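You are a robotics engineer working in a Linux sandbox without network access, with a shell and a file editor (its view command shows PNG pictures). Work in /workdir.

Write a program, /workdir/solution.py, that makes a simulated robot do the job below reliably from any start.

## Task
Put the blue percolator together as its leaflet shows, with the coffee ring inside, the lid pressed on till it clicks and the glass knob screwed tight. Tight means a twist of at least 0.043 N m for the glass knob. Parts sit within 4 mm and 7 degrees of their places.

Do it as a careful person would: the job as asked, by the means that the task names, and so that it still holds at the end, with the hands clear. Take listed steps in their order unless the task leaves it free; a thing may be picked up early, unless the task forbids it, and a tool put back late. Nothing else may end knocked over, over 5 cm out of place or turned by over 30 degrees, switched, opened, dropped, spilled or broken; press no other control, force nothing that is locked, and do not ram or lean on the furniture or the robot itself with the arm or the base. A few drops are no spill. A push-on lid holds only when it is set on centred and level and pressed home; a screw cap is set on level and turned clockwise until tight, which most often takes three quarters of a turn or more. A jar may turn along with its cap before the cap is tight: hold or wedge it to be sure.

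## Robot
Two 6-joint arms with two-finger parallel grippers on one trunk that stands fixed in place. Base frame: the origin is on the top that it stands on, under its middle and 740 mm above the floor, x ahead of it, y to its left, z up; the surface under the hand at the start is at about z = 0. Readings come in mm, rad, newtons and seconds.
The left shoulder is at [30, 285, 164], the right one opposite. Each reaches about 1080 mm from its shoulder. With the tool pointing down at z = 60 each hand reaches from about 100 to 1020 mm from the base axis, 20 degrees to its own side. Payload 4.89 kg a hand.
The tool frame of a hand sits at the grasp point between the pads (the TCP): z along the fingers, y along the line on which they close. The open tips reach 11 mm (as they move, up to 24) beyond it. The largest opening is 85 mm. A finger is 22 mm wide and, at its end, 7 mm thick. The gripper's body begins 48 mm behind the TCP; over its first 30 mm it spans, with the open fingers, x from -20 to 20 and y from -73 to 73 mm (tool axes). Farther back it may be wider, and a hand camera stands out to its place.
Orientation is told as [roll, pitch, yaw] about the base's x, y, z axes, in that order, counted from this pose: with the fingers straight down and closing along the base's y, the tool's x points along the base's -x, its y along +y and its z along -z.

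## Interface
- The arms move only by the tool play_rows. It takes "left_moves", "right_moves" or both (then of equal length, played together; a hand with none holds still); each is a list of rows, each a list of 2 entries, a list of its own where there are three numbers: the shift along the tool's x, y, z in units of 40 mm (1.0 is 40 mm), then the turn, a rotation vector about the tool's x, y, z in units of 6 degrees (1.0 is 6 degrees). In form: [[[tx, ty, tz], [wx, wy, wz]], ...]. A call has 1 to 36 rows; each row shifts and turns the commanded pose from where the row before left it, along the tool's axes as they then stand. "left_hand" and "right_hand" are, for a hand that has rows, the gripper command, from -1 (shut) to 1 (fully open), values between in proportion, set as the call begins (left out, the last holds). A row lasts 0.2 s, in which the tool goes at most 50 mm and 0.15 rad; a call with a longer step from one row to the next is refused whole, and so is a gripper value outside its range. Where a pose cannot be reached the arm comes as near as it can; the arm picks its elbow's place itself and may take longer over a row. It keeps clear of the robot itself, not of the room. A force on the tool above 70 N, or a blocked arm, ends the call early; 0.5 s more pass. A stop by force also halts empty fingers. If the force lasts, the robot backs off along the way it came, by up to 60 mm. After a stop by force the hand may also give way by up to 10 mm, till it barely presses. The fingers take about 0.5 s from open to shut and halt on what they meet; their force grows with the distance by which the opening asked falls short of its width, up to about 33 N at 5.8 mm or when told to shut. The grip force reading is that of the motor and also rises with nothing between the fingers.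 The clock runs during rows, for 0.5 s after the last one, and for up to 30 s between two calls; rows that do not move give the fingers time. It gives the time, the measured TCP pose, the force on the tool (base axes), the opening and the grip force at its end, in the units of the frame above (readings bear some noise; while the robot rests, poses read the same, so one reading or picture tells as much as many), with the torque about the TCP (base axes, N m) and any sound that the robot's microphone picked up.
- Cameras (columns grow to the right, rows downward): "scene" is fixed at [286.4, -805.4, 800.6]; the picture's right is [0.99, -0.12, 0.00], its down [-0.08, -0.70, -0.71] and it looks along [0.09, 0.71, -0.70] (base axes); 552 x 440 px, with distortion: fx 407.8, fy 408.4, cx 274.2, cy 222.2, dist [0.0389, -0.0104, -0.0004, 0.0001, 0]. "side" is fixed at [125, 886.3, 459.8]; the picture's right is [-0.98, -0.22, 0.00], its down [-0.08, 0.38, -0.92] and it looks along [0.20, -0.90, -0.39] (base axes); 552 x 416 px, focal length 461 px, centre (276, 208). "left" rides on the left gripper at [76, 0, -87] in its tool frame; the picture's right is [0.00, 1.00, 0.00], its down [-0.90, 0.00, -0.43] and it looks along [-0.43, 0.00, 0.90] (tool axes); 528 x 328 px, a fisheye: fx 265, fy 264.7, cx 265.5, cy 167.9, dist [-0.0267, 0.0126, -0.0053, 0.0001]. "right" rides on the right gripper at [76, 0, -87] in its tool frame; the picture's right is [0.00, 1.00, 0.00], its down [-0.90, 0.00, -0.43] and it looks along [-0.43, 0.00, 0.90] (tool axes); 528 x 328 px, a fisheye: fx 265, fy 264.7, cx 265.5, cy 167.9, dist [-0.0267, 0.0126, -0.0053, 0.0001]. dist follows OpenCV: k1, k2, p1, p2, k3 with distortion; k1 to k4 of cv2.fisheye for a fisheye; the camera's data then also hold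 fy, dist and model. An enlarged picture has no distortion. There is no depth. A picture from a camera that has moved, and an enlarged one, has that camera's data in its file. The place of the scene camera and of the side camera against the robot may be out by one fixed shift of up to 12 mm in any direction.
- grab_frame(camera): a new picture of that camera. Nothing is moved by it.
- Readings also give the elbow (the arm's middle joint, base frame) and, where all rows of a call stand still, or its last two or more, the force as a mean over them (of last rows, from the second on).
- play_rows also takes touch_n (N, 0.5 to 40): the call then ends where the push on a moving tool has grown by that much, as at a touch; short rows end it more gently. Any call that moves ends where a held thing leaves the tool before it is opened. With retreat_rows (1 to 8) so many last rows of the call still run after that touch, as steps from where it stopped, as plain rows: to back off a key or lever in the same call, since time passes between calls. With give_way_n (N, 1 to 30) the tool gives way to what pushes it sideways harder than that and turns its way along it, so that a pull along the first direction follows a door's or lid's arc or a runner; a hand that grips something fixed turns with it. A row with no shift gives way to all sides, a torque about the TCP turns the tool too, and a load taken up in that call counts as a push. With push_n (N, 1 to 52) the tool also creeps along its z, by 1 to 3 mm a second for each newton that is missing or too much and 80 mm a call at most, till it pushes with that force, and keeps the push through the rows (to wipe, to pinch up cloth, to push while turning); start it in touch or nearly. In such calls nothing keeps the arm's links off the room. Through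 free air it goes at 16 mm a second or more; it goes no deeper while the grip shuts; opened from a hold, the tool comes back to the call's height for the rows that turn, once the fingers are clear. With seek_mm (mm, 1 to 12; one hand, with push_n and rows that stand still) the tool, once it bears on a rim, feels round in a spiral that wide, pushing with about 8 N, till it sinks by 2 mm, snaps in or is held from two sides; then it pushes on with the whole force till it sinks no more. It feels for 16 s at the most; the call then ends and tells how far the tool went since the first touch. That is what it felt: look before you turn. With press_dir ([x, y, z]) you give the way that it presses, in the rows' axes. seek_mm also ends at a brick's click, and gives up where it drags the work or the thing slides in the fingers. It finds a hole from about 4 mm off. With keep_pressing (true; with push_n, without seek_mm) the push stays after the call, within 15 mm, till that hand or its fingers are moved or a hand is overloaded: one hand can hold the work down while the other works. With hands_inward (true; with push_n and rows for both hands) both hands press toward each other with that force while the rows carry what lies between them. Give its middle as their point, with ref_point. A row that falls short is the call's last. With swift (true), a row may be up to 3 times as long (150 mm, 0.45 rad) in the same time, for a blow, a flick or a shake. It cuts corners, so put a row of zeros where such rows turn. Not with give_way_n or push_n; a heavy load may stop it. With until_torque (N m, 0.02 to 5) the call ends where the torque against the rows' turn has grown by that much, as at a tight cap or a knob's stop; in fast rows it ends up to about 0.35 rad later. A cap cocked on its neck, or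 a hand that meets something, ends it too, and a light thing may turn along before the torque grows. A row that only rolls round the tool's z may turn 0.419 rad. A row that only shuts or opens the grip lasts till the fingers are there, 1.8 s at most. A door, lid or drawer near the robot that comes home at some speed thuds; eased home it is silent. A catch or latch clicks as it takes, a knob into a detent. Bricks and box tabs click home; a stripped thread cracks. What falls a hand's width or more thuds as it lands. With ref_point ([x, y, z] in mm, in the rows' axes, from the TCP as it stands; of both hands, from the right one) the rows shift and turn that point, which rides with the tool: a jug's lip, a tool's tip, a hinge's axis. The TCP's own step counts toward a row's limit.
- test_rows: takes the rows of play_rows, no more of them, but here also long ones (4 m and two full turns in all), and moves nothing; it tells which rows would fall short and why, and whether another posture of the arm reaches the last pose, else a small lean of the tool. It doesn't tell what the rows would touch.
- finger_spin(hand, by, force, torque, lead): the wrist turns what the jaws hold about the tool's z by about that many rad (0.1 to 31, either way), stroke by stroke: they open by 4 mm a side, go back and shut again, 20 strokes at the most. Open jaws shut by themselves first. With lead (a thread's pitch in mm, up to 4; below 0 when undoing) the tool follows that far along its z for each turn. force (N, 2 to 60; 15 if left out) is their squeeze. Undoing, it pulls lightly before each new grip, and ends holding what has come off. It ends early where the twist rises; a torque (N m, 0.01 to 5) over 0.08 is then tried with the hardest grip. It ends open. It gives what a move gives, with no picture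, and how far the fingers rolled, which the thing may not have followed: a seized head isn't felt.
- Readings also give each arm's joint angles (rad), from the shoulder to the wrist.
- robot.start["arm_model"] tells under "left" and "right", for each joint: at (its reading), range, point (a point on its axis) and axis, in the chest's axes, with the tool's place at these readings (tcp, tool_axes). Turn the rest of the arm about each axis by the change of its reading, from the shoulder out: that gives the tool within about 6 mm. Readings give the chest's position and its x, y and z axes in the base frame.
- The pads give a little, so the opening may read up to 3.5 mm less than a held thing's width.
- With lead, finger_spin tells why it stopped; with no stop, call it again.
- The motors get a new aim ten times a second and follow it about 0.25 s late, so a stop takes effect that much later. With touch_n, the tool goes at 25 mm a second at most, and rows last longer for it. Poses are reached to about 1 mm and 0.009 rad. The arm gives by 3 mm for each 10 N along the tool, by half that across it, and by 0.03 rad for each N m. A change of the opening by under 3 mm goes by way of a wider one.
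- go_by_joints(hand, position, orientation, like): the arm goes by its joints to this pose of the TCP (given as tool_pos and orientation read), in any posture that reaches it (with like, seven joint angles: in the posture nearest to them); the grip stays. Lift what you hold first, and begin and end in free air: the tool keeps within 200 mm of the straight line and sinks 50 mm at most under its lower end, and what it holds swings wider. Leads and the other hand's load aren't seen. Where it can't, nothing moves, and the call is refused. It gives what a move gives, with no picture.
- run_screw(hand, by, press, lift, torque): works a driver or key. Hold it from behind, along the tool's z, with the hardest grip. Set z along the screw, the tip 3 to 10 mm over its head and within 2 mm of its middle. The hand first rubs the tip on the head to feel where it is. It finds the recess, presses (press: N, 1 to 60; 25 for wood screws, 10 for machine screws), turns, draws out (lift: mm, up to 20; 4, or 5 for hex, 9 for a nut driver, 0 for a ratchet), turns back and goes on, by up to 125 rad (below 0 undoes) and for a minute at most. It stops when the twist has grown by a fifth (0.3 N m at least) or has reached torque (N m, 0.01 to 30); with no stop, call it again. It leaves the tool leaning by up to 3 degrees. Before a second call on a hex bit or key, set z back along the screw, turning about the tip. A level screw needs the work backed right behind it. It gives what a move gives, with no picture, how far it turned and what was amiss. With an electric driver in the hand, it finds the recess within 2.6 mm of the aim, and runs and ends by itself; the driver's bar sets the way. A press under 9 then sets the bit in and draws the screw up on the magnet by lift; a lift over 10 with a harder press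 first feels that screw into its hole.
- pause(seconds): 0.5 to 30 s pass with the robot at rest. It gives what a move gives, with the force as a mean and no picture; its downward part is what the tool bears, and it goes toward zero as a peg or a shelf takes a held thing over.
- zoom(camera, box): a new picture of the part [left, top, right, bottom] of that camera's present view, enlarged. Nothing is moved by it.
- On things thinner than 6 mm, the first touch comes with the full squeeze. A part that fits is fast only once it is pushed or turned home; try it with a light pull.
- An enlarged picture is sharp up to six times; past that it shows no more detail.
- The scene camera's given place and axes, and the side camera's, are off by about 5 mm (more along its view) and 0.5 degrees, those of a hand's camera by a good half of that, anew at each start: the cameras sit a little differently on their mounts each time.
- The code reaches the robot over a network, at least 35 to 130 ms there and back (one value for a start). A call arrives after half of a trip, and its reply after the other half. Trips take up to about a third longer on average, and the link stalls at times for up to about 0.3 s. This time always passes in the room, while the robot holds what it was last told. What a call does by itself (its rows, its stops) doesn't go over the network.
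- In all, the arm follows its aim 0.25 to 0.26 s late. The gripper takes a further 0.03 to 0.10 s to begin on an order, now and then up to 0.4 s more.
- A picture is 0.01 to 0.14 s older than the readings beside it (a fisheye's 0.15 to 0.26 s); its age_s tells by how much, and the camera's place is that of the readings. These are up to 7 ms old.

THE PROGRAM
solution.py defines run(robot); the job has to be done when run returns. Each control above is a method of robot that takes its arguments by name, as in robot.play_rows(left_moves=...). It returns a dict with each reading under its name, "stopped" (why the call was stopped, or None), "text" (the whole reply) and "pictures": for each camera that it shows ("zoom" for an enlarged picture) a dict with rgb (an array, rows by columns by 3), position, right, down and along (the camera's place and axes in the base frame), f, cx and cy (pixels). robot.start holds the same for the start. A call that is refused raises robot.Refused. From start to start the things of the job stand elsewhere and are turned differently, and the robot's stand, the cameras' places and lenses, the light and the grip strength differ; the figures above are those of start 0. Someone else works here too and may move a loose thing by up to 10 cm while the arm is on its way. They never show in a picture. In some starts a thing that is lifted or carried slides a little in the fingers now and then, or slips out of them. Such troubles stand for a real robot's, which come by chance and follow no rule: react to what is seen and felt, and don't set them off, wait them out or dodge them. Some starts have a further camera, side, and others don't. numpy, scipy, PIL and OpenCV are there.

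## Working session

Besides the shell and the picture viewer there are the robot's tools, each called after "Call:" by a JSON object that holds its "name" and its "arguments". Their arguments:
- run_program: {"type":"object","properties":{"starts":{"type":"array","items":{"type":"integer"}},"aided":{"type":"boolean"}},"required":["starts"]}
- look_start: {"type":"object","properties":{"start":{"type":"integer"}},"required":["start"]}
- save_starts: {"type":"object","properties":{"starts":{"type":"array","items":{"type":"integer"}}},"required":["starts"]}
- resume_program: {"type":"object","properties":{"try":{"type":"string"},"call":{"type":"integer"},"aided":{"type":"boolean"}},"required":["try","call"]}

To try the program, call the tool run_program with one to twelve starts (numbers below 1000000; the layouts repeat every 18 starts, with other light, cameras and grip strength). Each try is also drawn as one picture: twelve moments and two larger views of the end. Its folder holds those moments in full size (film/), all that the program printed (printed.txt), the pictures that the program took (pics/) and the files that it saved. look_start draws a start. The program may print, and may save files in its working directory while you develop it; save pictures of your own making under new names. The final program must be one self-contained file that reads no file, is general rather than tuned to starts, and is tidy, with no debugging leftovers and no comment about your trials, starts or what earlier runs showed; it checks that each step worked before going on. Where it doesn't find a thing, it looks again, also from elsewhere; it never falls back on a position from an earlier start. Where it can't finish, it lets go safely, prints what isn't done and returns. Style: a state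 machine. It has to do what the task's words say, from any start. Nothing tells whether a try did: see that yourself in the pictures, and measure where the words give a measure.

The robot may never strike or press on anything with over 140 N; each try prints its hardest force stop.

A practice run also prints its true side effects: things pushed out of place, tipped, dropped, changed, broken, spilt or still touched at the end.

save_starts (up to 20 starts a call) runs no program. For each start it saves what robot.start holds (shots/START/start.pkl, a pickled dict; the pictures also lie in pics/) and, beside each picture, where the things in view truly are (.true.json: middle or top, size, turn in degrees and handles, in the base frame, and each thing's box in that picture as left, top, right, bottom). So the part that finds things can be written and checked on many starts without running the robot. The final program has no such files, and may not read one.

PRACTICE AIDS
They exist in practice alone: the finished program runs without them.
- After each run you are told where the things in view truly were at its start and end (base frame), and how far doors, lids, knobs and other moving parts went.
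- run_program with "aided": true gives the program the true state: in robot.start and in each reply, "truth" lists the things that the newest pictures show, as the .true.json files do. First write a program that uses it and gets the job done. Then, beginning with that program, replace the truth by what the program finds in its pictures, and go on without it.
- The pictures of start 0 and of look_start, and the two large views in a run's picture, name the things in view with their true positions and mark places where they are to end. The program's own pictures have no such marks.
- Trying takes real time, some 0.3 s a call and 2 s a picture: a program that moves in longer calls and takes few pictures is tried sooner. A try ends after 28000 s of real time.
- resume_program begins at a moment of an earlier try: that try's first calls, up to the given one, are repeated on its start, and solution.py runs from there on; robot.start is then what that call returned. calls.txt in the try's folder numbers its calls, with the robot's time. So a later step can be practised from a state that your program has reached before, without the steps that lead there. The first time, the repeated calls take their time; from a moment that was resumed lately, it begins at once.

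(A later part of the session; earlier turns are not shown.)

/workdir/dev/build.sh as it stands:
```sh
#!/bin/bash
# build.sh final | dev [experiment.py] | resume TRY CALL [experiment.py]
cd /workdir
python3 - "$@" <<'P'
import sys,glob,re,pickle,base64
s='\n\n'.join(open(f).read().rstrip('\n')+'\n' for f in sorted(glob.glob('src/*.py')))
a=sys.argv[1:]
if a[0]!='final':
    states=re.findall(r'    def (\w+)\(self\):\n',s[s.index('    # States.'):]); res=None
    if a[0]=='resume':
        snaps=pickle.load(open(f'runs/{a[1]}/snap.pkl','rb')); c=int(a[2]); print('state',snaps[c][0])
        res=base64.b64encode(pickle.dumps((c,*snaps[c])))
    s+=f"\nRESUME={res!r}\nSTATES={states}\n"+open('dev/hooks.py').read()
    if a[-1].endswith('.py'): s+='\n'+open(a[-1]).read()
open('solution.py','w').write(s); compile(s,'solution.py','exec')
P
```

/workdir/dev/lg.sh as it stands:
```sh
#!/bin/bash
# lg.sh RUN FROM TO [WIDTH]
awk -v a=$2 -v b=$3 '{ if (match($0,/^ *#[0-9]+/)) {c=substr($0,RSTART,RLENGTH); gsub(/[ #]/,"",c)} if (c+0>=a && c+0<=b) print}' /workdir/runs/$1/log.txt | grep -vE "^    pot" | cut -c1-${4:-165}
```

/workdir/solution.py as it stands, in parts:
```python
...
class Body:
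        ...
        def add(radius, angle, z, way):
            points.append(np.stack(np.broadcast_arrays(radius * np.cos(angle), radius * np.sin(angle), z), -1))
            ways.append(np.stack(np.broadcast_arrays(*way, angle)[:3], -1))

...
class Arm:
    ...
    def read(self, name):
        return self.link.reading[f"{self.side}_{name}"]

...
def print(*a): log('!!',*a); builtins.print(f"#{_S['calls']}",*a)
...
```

```bash
cd /workdir && mkdir -p tmp/src_043 && cp src/*.py tmp/src_043/ && ls runs | tail -6 && dev/lg.sh 043_start81 335 480 | grep -v "fit \|OFF.*stem\[.*xx" | cut -c1-150
```

```text
042_start73
042_start78
043_start73
043_start78
043_start80
043_start81
#335 t=535 carry lid
   OFF pot [ 268.3 -136.3] 170.0 p stem[-1.3, -0.7] spring[-0.3, -0.7] basket[-1.3, 0.3] e ring[-1.3, 0.3]  plate[-0.3, -0.7]
#338 t=540 align lid
#342 t=544 insert lid
   #343 p=[270.1, -136.0, 199.0] F=[0.4, 0.7, -0.4] Tz=-0.02 w=34.1 None 
   #345 p=[270.5, -135.9, 186.7] F=[0.8, -0.2, -1.1] Tz=0.04 w=34.1 row 10 (right hand): TOUCH 
#345 t=549 press lid
!! >> deaf
   #346 p=[270.3, -136.2, 185.2] F=[-1.1, -0.6, 0.8] Tz=0.02 w=34.1 row 9 (right hand): TOUCH snap
   #348 p=[271.1, -135.8, 184.9] F=[2.3, 0.4, 0.4] Tz=-0.02 w=34.1 row 14 (right hand): TOUCH 
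   #350 p=[270.1, -136.3, 185.0] F=[-0.7, -1.0, 0.3] Tz=-0.01 w=34.1 row 2 (right hand): TOUCH 
#352 t=562 advance lid
#352 t=562 choose glass knob
!! >> uncalibrated
#352 t=562 calibrate glass knob
#371 t=588 choose glass knob
   test_rows: right hand would fall short: row 11, 12, 13 (row 11: the arm would meet the robot's body; short by 14.0 mm and 0.0 rad; 
    right lean 30 roll 0.9
#374 t=596 find glass knob
#375 t=596 choose glass knob
    right lean 30 roll 0.9
#377 t=600 find glass knob
#378 t=600 approach glass knob
   #380 p=[201.6, -424.0, 74.4] F=[0.8, -0.8, 0.1] Tz=0.05 w=57.2 None 
#383 t=611 grasp glass knob
   #384 p=[200.8, -424.1, 39.1] F=[-0.1, -0.6, -0.9] Tz=0.03 w=57.2 None 
#388 t=618 carry glass knob
   OFF pot [ 268.3 -136.3] 170.0 p stem[-0.3, -0.7] spring[-0.3, -0.7] basket[-1.3, 0.3] e ring[-0.3, 0.3]  plate[-0.3, -0.7] lid[0.7, -0.7]
#391 t=624 align glass knob
#400 t=634 insert glass knob
   #402 p=[268.9, -129.3, 210.9] F=[-1.0, 1.8, -0.7] Tz=-0.05 w=33.6 row 7 (right hand): TOUCH 
#404 t=640 verify glass knob
   OFF pot [ 268.3 -136.3] 170.0 p stem[-1.3, 0.3] spring[-0.3, -0.7] basket[-1.3, 0.3] e ring[-1.3, 0.3]  plate[-0.3, -0.7] lid[0.7, 0.3] s knob[0.7,
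#406 t=641 screw glass knob
!! >> pot moved before screw
   OFF pot [ 268.3 -136.3] 170.0 p stem[-1.3, 0.3] spring[-0.3, -0.7] basket[-1.3, 0.3] e ring[-1.3, 0.3]  plate[-0.3, -0.7] lid[0.7, 0.3] s knob[0.7,
   OFF pot [ 268.3 -136.3] 170.0 p stem[-1.3, 0.3] spring[-0.3, -0.7] basket[-1.3, 0.3] e ring[-1.3, 0.3]  plate[-0.3, -0.7] lid[0.7, 0.3] s knob[0.7,
   OFF pot [ 268.3 -136.3] 170.0 p stem[-1.3, 0.3] spring[-0.3, -0.7] basket[-1.3, 0.3] e ring[-1.3, 0.3]  plate[-0.3, -0.7] lid[0.7, 0.3] s knob[0.7,
   #415 p=[270.1, -137.4, 207.4] F=[0.0, 0.3, -0.1] Tz=-0.01 w=57.1 None 
   #418 p=[269.5, -137.6, 207.2] F=[-5.9, -2.3, 11.3] Tz=0.01 w=33.6 None 
   #419 p=[269.9, -135.9, 206.3] F=[-5.3, 2.3, 10.7] Tz=0.01 w=33.6 None 
   #420 p=[271.5, -135.8, 205.5] F=[1.4, 4.4, 8.0] Tz=0.02 w=33.6 None 
   #421 p=[271.7, -135.5, 205.3] F=[3.7, 4.2, 10.6] Tz=0.03 w=33.6 None 
   OFF pot [ 270.3 -135.6] 169.0 p stem[-0.3, -0.4] spring[-0.3, -0.4] basket[-1.3, -0.4] e ring[-0.3, 0.6]  plate[-0.3, -0.4] lid[0.7, -0.4] s knob[0
   #432 p=[271.7, -136.5, 205.3] F=[0.2, 0.7, 0.3] Tz=-0.02 w=58.2 None 
   #438 p=[272.2, -137.4, 205.7] F=[-4.8, -3.2, 11.9] Tz=-0.01 w=33.3 None 
   #439 p=[271.7, -135.9, 204.8] F=[-3.9, 0.8, 10.8] Tz=0.0 w=33.3 None 
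   #440 p=[274.2, -135.3, 203.5] F=[2.7, 2.1, 11.0] Tz=-0.01 w=33.3 None 
   #441 p=[274.3, -135.5, 203.4] F=[3.4, 0.9, 11.8] Tz=0.02 w=33.3 None 
   OFF pot [ 273.2 -136. ] 167.0 p stem[-1.2, 0.0] spring[-1.2, -1.0] basket[-2.2, 0.0] e ring[-1.2, 0.0]  plate[-1.2, -1.0] lid[0.8, -1.0] s knob[0.8
   #453 p=[275.2, -137.5, 203.2] F=[-0.6, -0.5, 0.7] Tz=0.01 w=57.4 None 
   #457 p=[274.3, -137.5, 203.2] F=[-4.2, -3.2, 12.2] Tz=0.02 w=33.4 None 
   #458 p=[274.9, -136.6, 202.7] F=[0.4, 0.2, -0.3] Tz=-0.05 w=33.4 row 9 (right hand): the torque grew by the amount asked; the commanded pose is now
   OFF pot [ 275.  -135.5] 165.0 p stem[-1.0, 0.5] spring[-1.0, -0.5] basket[-2.0, 0.5] e ring[-1.0, 0.5]  plate[-1.0, -0.5] lid[1.0, -0.5] s knob[1.0
   #465 p=[277.6, -136.1, 201.9] F=[-0.8, 0.8, -0.6] Tz=-0.02 w=57.3 None 
   #469 p=[276.3, -135.6, 202.3] F=[0.4, 0.0, -0.3] Tz=-0.02 w=33.5 row 6 (right hand): the torque grew by the amount asked; the commanded pose is now
    turned 12.65
#471 t=758 advance glass knob
#471 t=758 finish glass knob
```

```bash
cd /workdir && dev/build.sh final && wc -l solution.py && awk 'length>130{print FILENAME": "FNR": "length}' src/*.py; python3 - <<'P'
import ast,re,collections
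s=open('/workdir/solution.py').read(); t=ast.parse(s)
words=collections.Counter(re.findall(r'[A-Za-z_]\w*',s))
names=set()
for n in ast.walk(t):
    if isinstance(n,(ast.FunctionDef,ast.ClassDef)): names.add(n.name)
    elif isinstance(n,ast.Name) and isinstance(n.ctx,ast.Store): names.add(n.id)
    elif isinstance(n,ast.Attribute) and isinstance(n.ctx,ast.Store): names.add(n.attr)
    elif isinstance(n,ast.alias): names.add(n.asname or n.name)
print('used once:',[n for n in names if words[n]<2])
for f in ast.walk(t):
    if isinstance(f,ast.FunctionDef):
        st={n.id for n in ast.walk(f) if isinstance(n,ast.Name) and isinstance(n.ctx,ast.Store)}|{a.arg for a in f.args.args}
        ld={n.id for n in ast.walk(f) if isinstance(n,ast.Name) and isinstance(n.ctx,ast.Load)}
        if st-ld-{'_','self'}: print(f.name,st-ld-{'_','self'})
P
grep -n "open(\|pickle\|truth\|print(" solution.py; sed -n '/^# -* the job/,/# States\./p' solution.py | sed -n 1,60p
```

```text
1459 solution.py
src/15_parts.py: 118: 136
src/15_parts.py: 126: 138
src/25_sight.py: 93: 131
src/40_cell.py: 118: 134
src/60_job.py: 72: 138
src/60_job.py: 167: 132
src/60_job.py: 179: 139
src/60_job.py: 250: 134
src/60_job.py: 253: 131
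src/60_job.py: 304: 131
src/60_job.py: 350: 135
src/60_job.py: 379: 139
src/60_job.py: 404: 133
used once: ['STILL']
801:        def in_the_open(pose):
922:                print(f"{self.part.name}, {state}: {why}")
1444:        print(f"Not done: {', '.join(part.name for part in LEAFLET_ORDER if part not in self.stack)}. "
# ------------------------------------------------------------------ the job

SURVEY_STOPS = [[(430, 280), (380, 30), (150, 150)],
                [(330, 460), (480, 130), (260, 60), (230, 280)],
                [(470, 400), (300, 180), (120, 90)]]
CALIBRATION_STOPS = [(-2.4, (0, 0, 85)), (-1.2, (35, 50, 190)), (0.0, (0, -45, 95)),
                     (0.7, (-50, 0, 190)), (1.6, (10, 45, 90)), (2.5, (30, -50, 180))]
SPARE_SPOTS = np.array([(320.0, y, 0.0) for y in (200, -200, 100, -100, 300, -300, 0)])
FAIR_FIT, CLEAR_FIT, SURE_FIT = 0.33, 0.44, 0.54  # how well a part's edges must agree with a picture's
MOST_SETBACKS = 10                                # for one part
CLEAR_HEIGHT = 260.0                              # of the TCP, over the finished percolator
ROD_PLAY = 1.2                                    # how far a part on the stem's rod can shift aside
THREAD_DEPTH, THREAD_ANGLE = 6.0, 4 * np.pi
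TWIST = 0.13                                      # N m: three times what counts as tight, to stand out from the noise


def shifts(*vectors):
    """Freedom for a fit: shifts along these vectors."""
    return [[*vector, 0, 0, 0] for vector in vectors]


def sliding(part, place, reach):
    """Freedom to slide on a level, and to swivel if the part lies on its side."""
    x, y, z = place[:3, :3]
    swivel = z * reach / (part.body.height / 2 + 20)
    return shifts(reach * x, reach * y) + [[*np.cross(UP * part.body.height / 2, swivel), *swivel]] * int(abs(z[2]) < 0.9)


def credit(pose, quality):
    """What a fit is worth. The edges of a tumbled part agree less well."""
    return quality / 0.64 if tumbled(pose) else quality


def tipping(angle):
    return [[0, 0, 0, angle, 0, 0], [0, 0, 0, 0, angle, 0]]


class Setback(Exception):
    """A step didn't work. Once the hand is clear the job goes on, in the state named by then if there is one."""

    def __init__(self, why, then=None):
        super().__init__(why)
        self.then = then


class Job:
    """The state machine. Each state is a method that returns the name of the next."""

    def __init__(self, robot):
        self.link = Link(robot)
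        self.cell = Cell([Arm(self.link, "left"), Arm(self.link, "right")])
        self.places = self.cell.places
        self.stack = [POT]            # what is assembled
        self.spots = {}               # further places where a part may be
        self.arm = self.cell.arms[0]  # the arm at work
        self.pickup = None            # its pose for taking the next part
        self.homes = []               # the spots on the table where the hand has reached for that part
        self.fit_to_go = False        # whether it was taken upright from the table
        self.held = None              # its pose in the tool frame, while it is held
        self.turned = 0.0             # how far the knob is turned on
```

```bash
cd /workdir && ls && wc -l solution.py src/*.py && cat dev/build.sh && cat dev/sub.py
```

```text
dev
pics
runs
shots
solution.py
src
start0
tmp
  1459 solution.py
    18 src/00_head.py
   115 src/10_geom.py
   137 src/15_parts.py
   107 src/20_view.py
   128 src/25_sight.py
   195 src/30_arm.py
   139 src/40_cell.py
   607 src/60_job.py
  2905 total
#!/bin/bash
# build.sh final | dev [experiment.py] | resume TRY CALL [experiment.py]
cd /workdir
python3 - "$@" <<'P'
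import sys,glob,re,pickle,base64
s='\n\n'.join(open(f).read().rstrip('\n')+'\n' for f in sorted(glob.glob('src/*.py')))
a=sys.argv[1:]
if a[0]!='final':
    states=re.findall(r'    def (\w+)\(self\):\n',s[s.index('    # States.'):]); res=None
    if a[0]=='resume':
        snaps=pickle.load(open(f'runs/{a[1]}/snap.pkl','rb')); c=int(a[2]); print('state',snaps[c][0])
        res=base64.b64encode(pickle.dumps((c,*snaps[c])))
    s+=f"\nRESUME={res!r}\nSTATES={states}\n"+open('dev/hooks.py').read()
    if a[-1].endswith('.py'): s+='\n'+open(a[-1]).read()
open('solution.py','w').write(s); compile(s,'solution.py','exec')
P
def sub(f,old,new,n=1):
    f={'J':'src/60_job.py','A':'src/30_arm.py','C':'src/40_cell.py','V':'src/20_view.py','S':'src/25_sight.py','P':'src/15_parts.py','G':'src/10_geom.py','H':'dev/hooks.py'}.get(f,f)
    s=open(f).read()
    if isinstance(old,tuple): i=s.index(old[0]); old=s[i:s.index(old[1],i)]
    assert s.count(old)>=1,(f,old); assert n!=1 or s.count(old)==1,(f,old,s.count(old)); open(f,'w').write(s.replace(old,new))
```

```bash
cd /workdir && sed -n 1,420p solution.py
```

```text
"""Puts the blue percolator together as its leaflet shows.

The hand cameras find the parts by their round edges. A state machine then takes each part in
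turn, measures it in the fingers and the pot below it, lowers it by touch and checks its seat.
Lengths are in mm, angles in rad, poses 4 x 4 matrices in the base frame.
"""
import heapq
import re
from dataclasses import dataclass
from functools import cached_property, lru_cache
from itertools import chain, islice, product, takewhile

import cv2
import numpy as np
from scipy.optimize import least_squares
from scipy.spatial import cKDTree
from scipy.spatial.transform import Rotation


# ---------------------------------------------------------------- geometry

UP = np.array([0.0, 0.0, 1.0])
FINGERS_DOWN = np.diag([-1.0, 1.0, -1.0])


def frame(position, axes=np.eye(3)):
    """A pose as a 4 x 4 matrix."""
    pose = np.eye(4)
    pose[:3, :3], pose[:3, 3] = axes, position
    return pose


def turn(vector):
    return Rotation.from_rotvec(vector).as_matrix()


def turn_vector(axes):
    return Rotation.from_matrix(axes).as_rotvec()


def shifted(pose, shift):
    return frame(pose[:3, 3] + shift, pose[:3, :3])


def carried(pose, points):
    return np.asarray(points, float) @ pose[:3, :3].T + pose[:3, 3]


def unit(vectors):
    return vectors / (np.linalg.norm(vectors, axis=-1, keepdims=True) + 1e-9)


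def limited(vector, length):
    return unit(vector) * min(length, np.linalg.norm(vector))


def wrap(angle):
    return (angle + np.pi) % (2 * np.pi) - np.pi


def hand_axes(yaw, lean=0.0):
    """Fingers down, turned by yaw, then leant about the line on which they close."""
    return turn(UP * yaw) @ FINGERS_DOWN @ turn([0.0, lean, 0.0])


def yaw_of(pose):
    return np.arctan2(-pose[0, 1], pose[1, 1])


def tilt_of(pose):
    return np.arccos(np.clip(pose[2, 2], -1, 1))


def tumbled(pose):
    return tilt_of(pose) > 1


def slant(tool, place):
    """How far a hand is from pointing down the axis of a part."""
    return np.arccos(np.clip(-tool[:3, 2] @ place[:3, 2], -1, 1))


def between(a, b, share):
    swing = turn_vector(a[:3, :3].T @ b[:3, :3])
    return frame(a[:3, 3] + share * (b[:3, 3] - a[:3, 3]), a[:3, :3] @ turn(share * swing))


def gap_to_rod(points, a, b):
    """Distance of points from the segment a-b."""
    along = b - a
    share = np.clip((points - a) @ along / (along @ along + 1e-9), 0, 1)
    return np.linalg.norm(points - a - share[..., None] * along, axis=-1)


def fingertip(opening):
    """How far the fingertips reach beyond the TCP."""
    return np.sqrt(57.0 ** 2 - (opening / 2 - 6.2) ** 2) - 33.0


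def hand_blocks(opening):
    """The gripper as convex blocks of eight corners each, in the tool frame."""
    def block(half_x, outline, x=0.0):
        return [(x + side * half_x, y, z) for side in (-1, 1) for y, z in outline]

    def box(half_x, y0, y1, z0, z1, x=0.0):
        return block(half_x, [(y0, z0), (y1, z0), (y1, z1), (y0, z1)], x)

    pad, tip = opening / 2, fingertip(opening)
    knuckle = np.interp(opening, [0, 85], [64, 73]), np.interp(opening, [0, 85], [-62, -90])
    finger = np.array([
        box(11, pad, pad + 7, tip - 38, tip),
        box(11, pad + 6, pad + 14, tip - 42, tip - 6),
        block(13.5, [(pad, tip - 39), (pad + 14, tip - 38), (pad + 32, tip - 46), (pad + 28, tip - 58)]),
        block(8, [(pad + 20, tip - 50), (pad + 32, tip - 48), knuckle, (knuckle[0] - 12, knuckle[1] - 8)]),
        block(19, [(pad, tip - 46), (pad + 14, tip - 48), (20, -80), (5, -80)])])
    body = np.array([
        block(13, [(-20, -48), (20, -48), (43, -80), (-43, -80)]),
        box(13, -62, 62, -102, -78),
        box(32, -38, 38, -150, -102),
        box(12, -14, 14, -125, -82, x=-43),
        box(18, -8, 8, -128, -100, x=50),
        box(17, -14, 14, -115, -80, x=80)])
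    return np.concatenate([finger, finger * [1, -1, 1], body])


def beads(rods):
    """Rods (end, end, radius) as a chain of balls (x, y, z, radius)."""
    return np.concatenate([np.linspace([*a, radius], [*b, radius], int(np.linalg.norm(np.subtract(b, a)) / (0.6 * radius)) + 2)
                           for a, b, radius in rods])


def circle(radius, count=24):
    angle = np.linspace(0, 2 * np.pi, count, endpoint=False)
    return radius * np.stack([np.cos(angle), np.sin(angle), 0 * angle], -1)


# ------------------------------------------------------------------- parts

class Body:
    """A round thing. Its outline (radius, height) runs outward along the bottom and back along the top."""

    def __init__(self, outline, ribs=()):
        self.outline, self.ribs = np.array(outline, float), ribs  # ribs: heights of rings that show from the side
        self.steps = np.roll(self.outline, -1, 0) - self.outline
        self.normals = unit(self.steps[:, ::-1] * [1, -1])
        self.radius, self.height = self.outline.max(0)

    def hides(self, points, eye):
        """Which of the points lie behind the body, all in its own frame."""
        rays = unit(eye - points)[:, None]
        starts = points[:, None] + 0.4 * rays
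        (radius, z), (wider, higher) = self.outline.T, self.steps.T
        climb = np.where(abs(rays[..., 2]) < 1e-4, 1e-4, rays[..., 2])
        way, more = (z - starts[..., 2]) / climb, higher / climb
        spot, drift = starts[..., :2] + way[..., None] * rays[..., :2], more[..., None] * rays[..., :2]
        a = (drift ** 2).sum(-1) - wider ** 2 + 1e-9
        b = (spot * drift).sum(-1) - radius * wider
        square = b ** 2 - a * ((spot ** 2).sum(-1) - radius ** 2)
        shares = (-b + np.multiply.outer([-1, 1], np.sqrt(np.maximum(square, 0)))) / a
        return ((square > 0) & (shares >= 0) & (shares <= 1) & (way + shares * more > 0)).any((0, 2))

    def edges(self, eye):
        """Points and directions of the creases and the silhouette, as seen from eye in the body's frame."""
        reach, side = np.hypot(*eye[:2]) + 1e-6, np.arctan2(eye[1], eye[0])
        points, ways = [], []

        def add(radius, angle, z, way):
            points.append(np.stack(np.broadcast_arrays(radius * np.cos(angle), radius * np.sin(angle), z), -1))
            ways.append(np.stack(np.broadcast_arrays(*way, angle)[:3], -1))

        for (radius, z), step, before, after in zip(self.outline, self.steps, np.roll(self.normals, 1, 0), self.normals):
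            angle = np.linspace(0, 2 * np.pi, int(14 * np.sqrt(radius)), endpoint=False)
            facing = [across * (reach * np.cos(angle - side) - radius) + up * (eye[2] - z) > 0 for across, up in (before, after)]
            angle = angle[facing[0] | facing[1] if before @ after < 0.78 else facing[0] != facing[1]]
            add(radius, angle, z, (-np.sin(angle), np.cos(angle), 0.0))
            length = np.linalg.norm(step)
            if length > 3 and after[0] > 0.05:
                grazing = (radius - after[1] * (eye[2] - z) / after[0]) / reach
                share = np.linspace(0, 1, int(2.5 * np.sqrt(length)) + 2)[1:-1]
                for angle in side + np.arccos(np.clip(grazing, -1, 1)) * np.array([-1, 1] if abs(grazing) < 1 else []):
                    add(radius + share * step[0], np.full(len(share), angle), z + share * step[1],
                        (step[0] * np.cos(angle), step[0] * np.sin(angle), step[1]))
        for z in self.ribs if abs(eye[2]) < 0.5 * reach else ():
            angle = side + np.linspace(-1.5, 1.5, 18)
            add(self.radius, angle, z, (-np.sin(angle), np.cos(angle), 0.0))
        points, ways = np.concatenate(points), unit(np.concatenate(ways))
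        shown = ~self.hides(points, eye)
        return points[shown], ways[shown]

    @cached_property
    def skin(self):
        """Points all over the body."""
        spacing = 5.0
        rings = [corner + share * step for corner, step in zip(self.outline, self.steps)
                 for share in np.arange(0, 1, spacing / (np.linalg.norm(step) + 1e-6))]
        return np.array([(radius * np.cos(angle), radius * np.sin(angle), z) for radius, z in rings
                         for angle in np.linspace(0, 2 * np.pi, int(2 * np.pi * radius / spacing) + 3, endpoint=False)])


@dataclass(eq=False)
class Part:
    name: str
    body: Body
    marks: list           # circles (radius, height) that show from above, the outermost first
    tint: tuple           # its redness and yellowness against the table
    seat: float = 0.0     # height of its foot in the finished percolator
    guide: "Part" = None  # what it is centred on
    width: float = 0.0    # the opening that holds it
    tips: float = 0.0     # height of the fingertips over its foot as they hold it
    slack: float = 24.0   # how much wider the fingers open to take it
    lean: float = 30.0    # degrees that the hand may lean
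    drop: float = 0.0     # how far it slides down alone, where the hand can't follow
    aside: float = 0.0    # how far aside it is held for the camera to see it and the percolator apart
    tumbles: tuple = ()   # the tilts, in degrees, at which it may lie after a fall

    def middle(self, place):
        return carried(place, UP * self.body.height / 2)

    def resting(self, spot, way=0.0, tilt=0.0):
        """Its pose when it rests on this spot, tipped by tilt toward the direction way."""
        axes = turn(UP * way) @ turn([0, tilt, 0])
        return frame(spot - axes[:, 2] * [1, 1, 0] * self.body.height / 2 - UP * (self.body.skin @ axes[2]).min(), axes)

    def grasp(self, place, yaw, lean):
        """The tool's pose for holding the part where it is."""
        axes, pinch = hand_axes(yaw, lean), carried(place, UP * (self.tips + 8))
        pinch[2] = max(pinch[2] - 8, 2.5) + 8 * np.cos(lean) + 11 * abs(np.sin(lean))
        return frame(pinch - (fingertip(self.width) - 8) * axes[:, 2], axes)

    def pinched(self, pose):
        """The part's pose in the tool frame once the pads have centred it and squared it up."""
        pinch, axis = carried(pose, UP * self.tips) * [1, 0, 1], unit(pose[:3, 2] * [1, 0, 1])
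        return frame(pinch - self.tips * axis, turn([0, np.arctan2(axis[0], axis[2]), 0]))


POT = Part(
    "pot",
    Body([(0, 0), (61, 0), (52.2, 141), (51.7, 142.4), (52.7, 144), (50.7, 143.4), (50.5, 142), (59, 4), (0, 4)]),
    marks=[(52.6, 145)], tint=(-1.0, -1.15))
STEM = Part(
    "pump stem",
    Body([(0, 0), (40, 0), (40, 2.5), (22, 14), (4, 14), (4, 64.5), (9, 64.5), (9, 65), (4, 65), (4, 158), (2.5, 159), (0, 159)]),
    marks=[(40, 2), (9, 65)], tint=(-0.15, -0.28), seat=4, guide=POT, width=8, tips=104, tumbles=(103,))
SPRING = Part(
    "spring",
    Body([(6, 0), (7.2, 0), (7.2, 15.5), (7, 15.5)], ribs=(3.1, 6.2, 9.3, 12.4)),
    marks=[(7.5, 8)], tint=(-0.07, -0.17), seat=69, guide=STEM, width=15, tips=2.5, lean=40, drop=25, tumbles=(90,))
BASKET = Part(
    "basket",
    Body([(5.5, 0), (44, 0), (44, 45), (42.3, 45), (42.3, 3.5), (7.5, 3.5), (7.5, 44.3), (5.5, 44.3)]),
    marks=[(43.5, 45), (7, 45)], tint=(-0.22, -0.36), seat=85, guide=STEM, width=14.5, tips=25, slack=20, lean=20)
RING = Part(
    "coffee ring",
    Body([(14, 0), (25, 0), (29.5, 4), (30.8, 14), (30.5, 18), (29, 23), (25, 26), (14, 26), (10, 23.5), (8.5, 21), (8.5, 8), (11, 2)]),
    marks=[(31, 14), (11, 22)], tint=(0.07, 0.03), seat=88, guide=BASKET, width=61, tips=6, drop=38)
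SPREADER = Part(
    "spreader plate",
    Body([(5.7, 0), (45, 0), (45, 2.7), (11, 2.7), (11, 18), (5.7, 18)]),
    marks=[(45, 2), (11, 18)], tint=(-0.28, -0.43), seat=130, guide=BASKET, width=21, tips=5, lean=40, aside=15)
LID = Part(
    "lid",
    Body([(49.5, 0), (49.5, 10), (53.5, 10), (53.5, 11), (40, 17), (17.5, 25), (17.5, 35.5), (11.5, 35.5), (11.5, 22), (48, 8), (48, 0)]),
    marks=[(53.5, 10.5), (17.5, 36), (11.5, 36)], tint=(-0.74, -0.9), seat=137, guide=POT, width=34.5, tips=26, aside=15)
KNOB = Part(
    "glass knob",
    Body([(0, 0), (10.8, 0), (10.8, 6.7), (16.3, 6.7), (16.3, 12.7), (17, 25), (16.3, 29), (11, 34), (0, 35)]),
    marks=[(16.7, 22)], tint=(-0.32, -0.18), seat=172, guide=LID, width=33.5, tips=13, lean=50, tumbles=(88, 130, 180))

LEAFLET_ORDER = [POT, STEM, SPRING, BASKET, RING, SPREADER, LID, KNOB]

# The pot's handle lies along its x axis, its spout opposite. Rods are (end, end, radius).
HANDLE_AND_SPOUT = [((58, 0, 121), (101, 0, 121), 8), ((101, 0, 121), (101, 0, 37), 8), ((101, 0, 37), (62, 0, 37), 8),
                    ((-76, 0, 142), (-52, 14, 142), 4), ((-76, 0, 142), (-52, -14, 142), 4), ((-76, 0, 142), (-55, 0, 100), 5)]


# ---------------------------------------------------------------- pictures

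def camera_pose(picture):
    axes = np.array([picture["right"], picture["down"], picture["along"]], float).T
    return frame(picture["position"], Rotation.from_matrix(axes).as_matrix())


def smooth(image, blur):
    return cv2.GaussianBlur(image, (0, 0), blur)


def edge_field(tones, blur):
    """For each pixel, how clear an edge it lies on (0 to 1) times the doubled direction across it."""
    tones = smooth(tones, blur)
    x, y = cv2.Scharr(tones, cv2.CV_32F, 1, 0) * blur / 32, cv2.Scharr(tones, cv2.CV_32F, 0, 1) * blur / 32
    power = (x * x + y * y).sum(-1)
    scale = 0.5 * power + smooth(power, 2 * blur) + 1e-3
    return np.dstack([(x * x - y * y).sum(-1) / scale, 2 * (x * y).sum(-1) / scale]).astype(np.float32)


def sample(image, pixels):
    pixels = np.asarray(pixels, np.float32)
    flat = pixels.reshape(-1, pixels.shape[-2], 2)
    return cv2.remap(image, flat, None, cv2.INTER_LINEAR).reshape(*pixels.shape[:-1], *image.shape[2:])


class View:
    """A picture of a hand's camera, with the camera's place and what the hand itself covers."""

    def __init__(self, picture, correction=np.eye(4), tool=None, opening=85.0):
        self.lens, self.tool, self.opening = picture, tool, opening
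        self.given = camera_pose(picture)
        self.pose = self.given @ correction
        self.size = np.array(picture["rgb"].shape[1::-1])
        self.fields = {}

    def project(self, points):
        x, y, z = np.moveaxis((np.asarray(points, float) - self.pose[:3, 3]) @ self.pose[:3, :3], -1, 0)
        lens = self.lens
        if lens.get("model") == "fisheye":
            side = np.hypot(x, y) + 1e-9
            angle = np.minimum(np.arctan2(side, z), 1.4)
            scale = angle * np.polyval([*lens["dist"][::-1], 1.0], angle ** 2) / side
        else:
            scale = 1 / np.maximum(z, 1.0)
        return np.stack([lens["cx"] + lens["f"] * x * scale, lens["cy"] + lens.get("fy", lens["f"]) * y * scale], -1)

    @cached_property
    def tones(self):
        """Brightness, redness and yellowness, on a scale where shade changes the first alone."""
        red, green, blue = np.log(self.lens["rgb"].astype(np.float32) + 12).transpose(2, 0, 1)
        return np.dstack([(red + green + blue) / 3, 2 * (red - green), 1.5 * (green - blue)])

    @cached_property
    def clear(self):
        """1 where the picture shows something else than the hand."""
        mask = np.ones(self.size[::-1], np.float32)
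        mask[:2] = mask[-2:] = mask[:, :2] = mask[:, -2:] = 0
        for block in carried(self.tool, hand_blocks(self.opening)[:11]):
            cv2.fillConvexPoly(mask, cv2.convexHull(np.clip(self.project(block), -9999, 9999).astype(np.int32)), 0)
        margin = 2 * int(self.lens["f"] / 130) + 1
        return cv2.erode(mask, np.ones((margin, margin), np.uint8))

    def field(self, blur):
        blur = 1.5 ** np.clip(np.round(np.log(blur) / np.log(1.5)), 0, 6)
        if blur not in self.fields:
            self.fields[blur] = edge_field(self.tones, blur) * self.clear[..., None]
        return self.fields[blur]

    def eye(self, pose):
        return carried(np.linalg.inv(pose), self.pose[:3, 3])

    def edges(self, body, pose, others=()):
        """The body's edge points that this picture would show, with their doubled directions in it."""
        points, ways = body.edges(self.eye(pose))
        placed = carried(pose, points)
        pixels = self.project(placed)
        shown = sample(self.clear, pixels) > 0.5
        for other, where in others:
            shown &= ~other.hides(carried(np.linalg.inv(where), placed), self.eye(where))
        x, y = unit(self.project(carried(pose, points + 0.1 * ways)) - pixels).T
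        return points[shown], np.stack([y * y - x * x, -2 * x * y], -1)[shown]

    def fit(self, body, pose, freedom, others=(), rivals=8, doubt=0.05):
        """Move the body within freedom (rows of a shift and a turn, in its own frame) till its edges lie on the picture's.

        The search goes from coarse to fine, keeps some rivals at each stage and doubts far moves.
        Returns the best pose and how well its edges agree, from 0 to about 1."""
        freedom = np.array(freedom, float)
        side = 4 if len(freedom) < 3 else 3 if len(freedom) < 4 else 2
        lattice = np.stack(np.meshgrid(*[np.arange(-side, side + 1)] * len(freedom)), -1).reshape(-1, len(freedom))
        pixels_per_mm = self.lens["f"] / np.linalg.norm(self.eye(pose) - UP * body.height / 2)
        best, nodes, step = pose, lattice, 1 / side
        while True:
            points, across = self.edges(body, best, others)
            if len(points) < 20:
                return best, 0.0
            stride = step * np.linalg.norm(freedom[0, :3]) * pixels_per_mm
            moves = step * nodes @ freedom
            axes, places = pose[:3, :3] @ turn(moves[:, 3:]), carried(pose, moves[:, :3])
            pixels = self.project(points @ axes.transpose(0, 2, 1) + places[:, None])
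            scores = (sample(self.field(max(0.6 * stride, 0.22 * pixels_per_mm)), pixels) * across).sum((1, 2)) / len(points)
            order = np.argsort(doubt * ((step * nodes) ** 2).sum(1) - scores)
            best = frame(places[order[0]], axes[order[0]])
            if stride <= 0.4:
                return best, scores[order[0]]
            nodes, step = np.unique(np.concatenate(2 * nodes[order[:rivals], None] + lattice), axis=0), step / 2


# ------------------------------------------------------------ finding parts

MAP_PITCH = 2.0
TABLE_MIDDLE, TABLE_REACH = np.array([250.0, 0.0]), np.array([400.0, 700.0])


def table_grid(middle, reach, pitch=MAP_PITCH):
    xs, ys = (at + np.arange(-half, half, pitch) for at, half in zip(middle, reach))
    return np.stack(np.meshgrid(xs, ys), -1).astype(np.float32)


def at_height(grid, z):
    return np.dstack([grid, np.full(grid.shape[:2], z)])


def table_tones(view):
    pixels = view.project(at_height(table_grid(TABLE_MIDDLE, (260, 480), 12), 0))
    shown = sample(view.clear, pixels) > 0.5
    return np.median(sample(view.tones, pixels)[shown] if shown.sum() > 50 else view.tones[view.clear > 0], axis=0)


def band(inner, outer):
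    """Kernels over a ring on the map: its mean, and the two that weigh edges which run along it."""
    reach = int(outer / MAP_PITCH) + 2
    x, y = np.meshgrid(*[np.arange(-reach, reach + 1, dtype=np.float32) * MAP_PITCH] * 2)
    radius = np.hypot(x, y) + 1e-6
    weight = np.clip(np.minimum(radius - inner, outer - radius) / MAP_PITCH + 0.5, 0, 1)
    weight /= weight.sum()
    return weight, weight * (x * x - y * y) / radius ** 2, weight * 2 * x * y / radius ** 2


def strip(angle, offset):
    """The kernel of the mean over a narrow strip on the map, this far beside the line through its middle."""
    x, y = np.meshgrid(*[np.arange(-70, 71, MAP_PITCH)] * 2)
    inside = (abs(x * np.cos(angle) + y * np.sin(angle)) < 65) & (abs(y * np.cos(angle) - x * np.sin(angle) - offset) < 5)
    return inside / np.float32(inside.sum())
```

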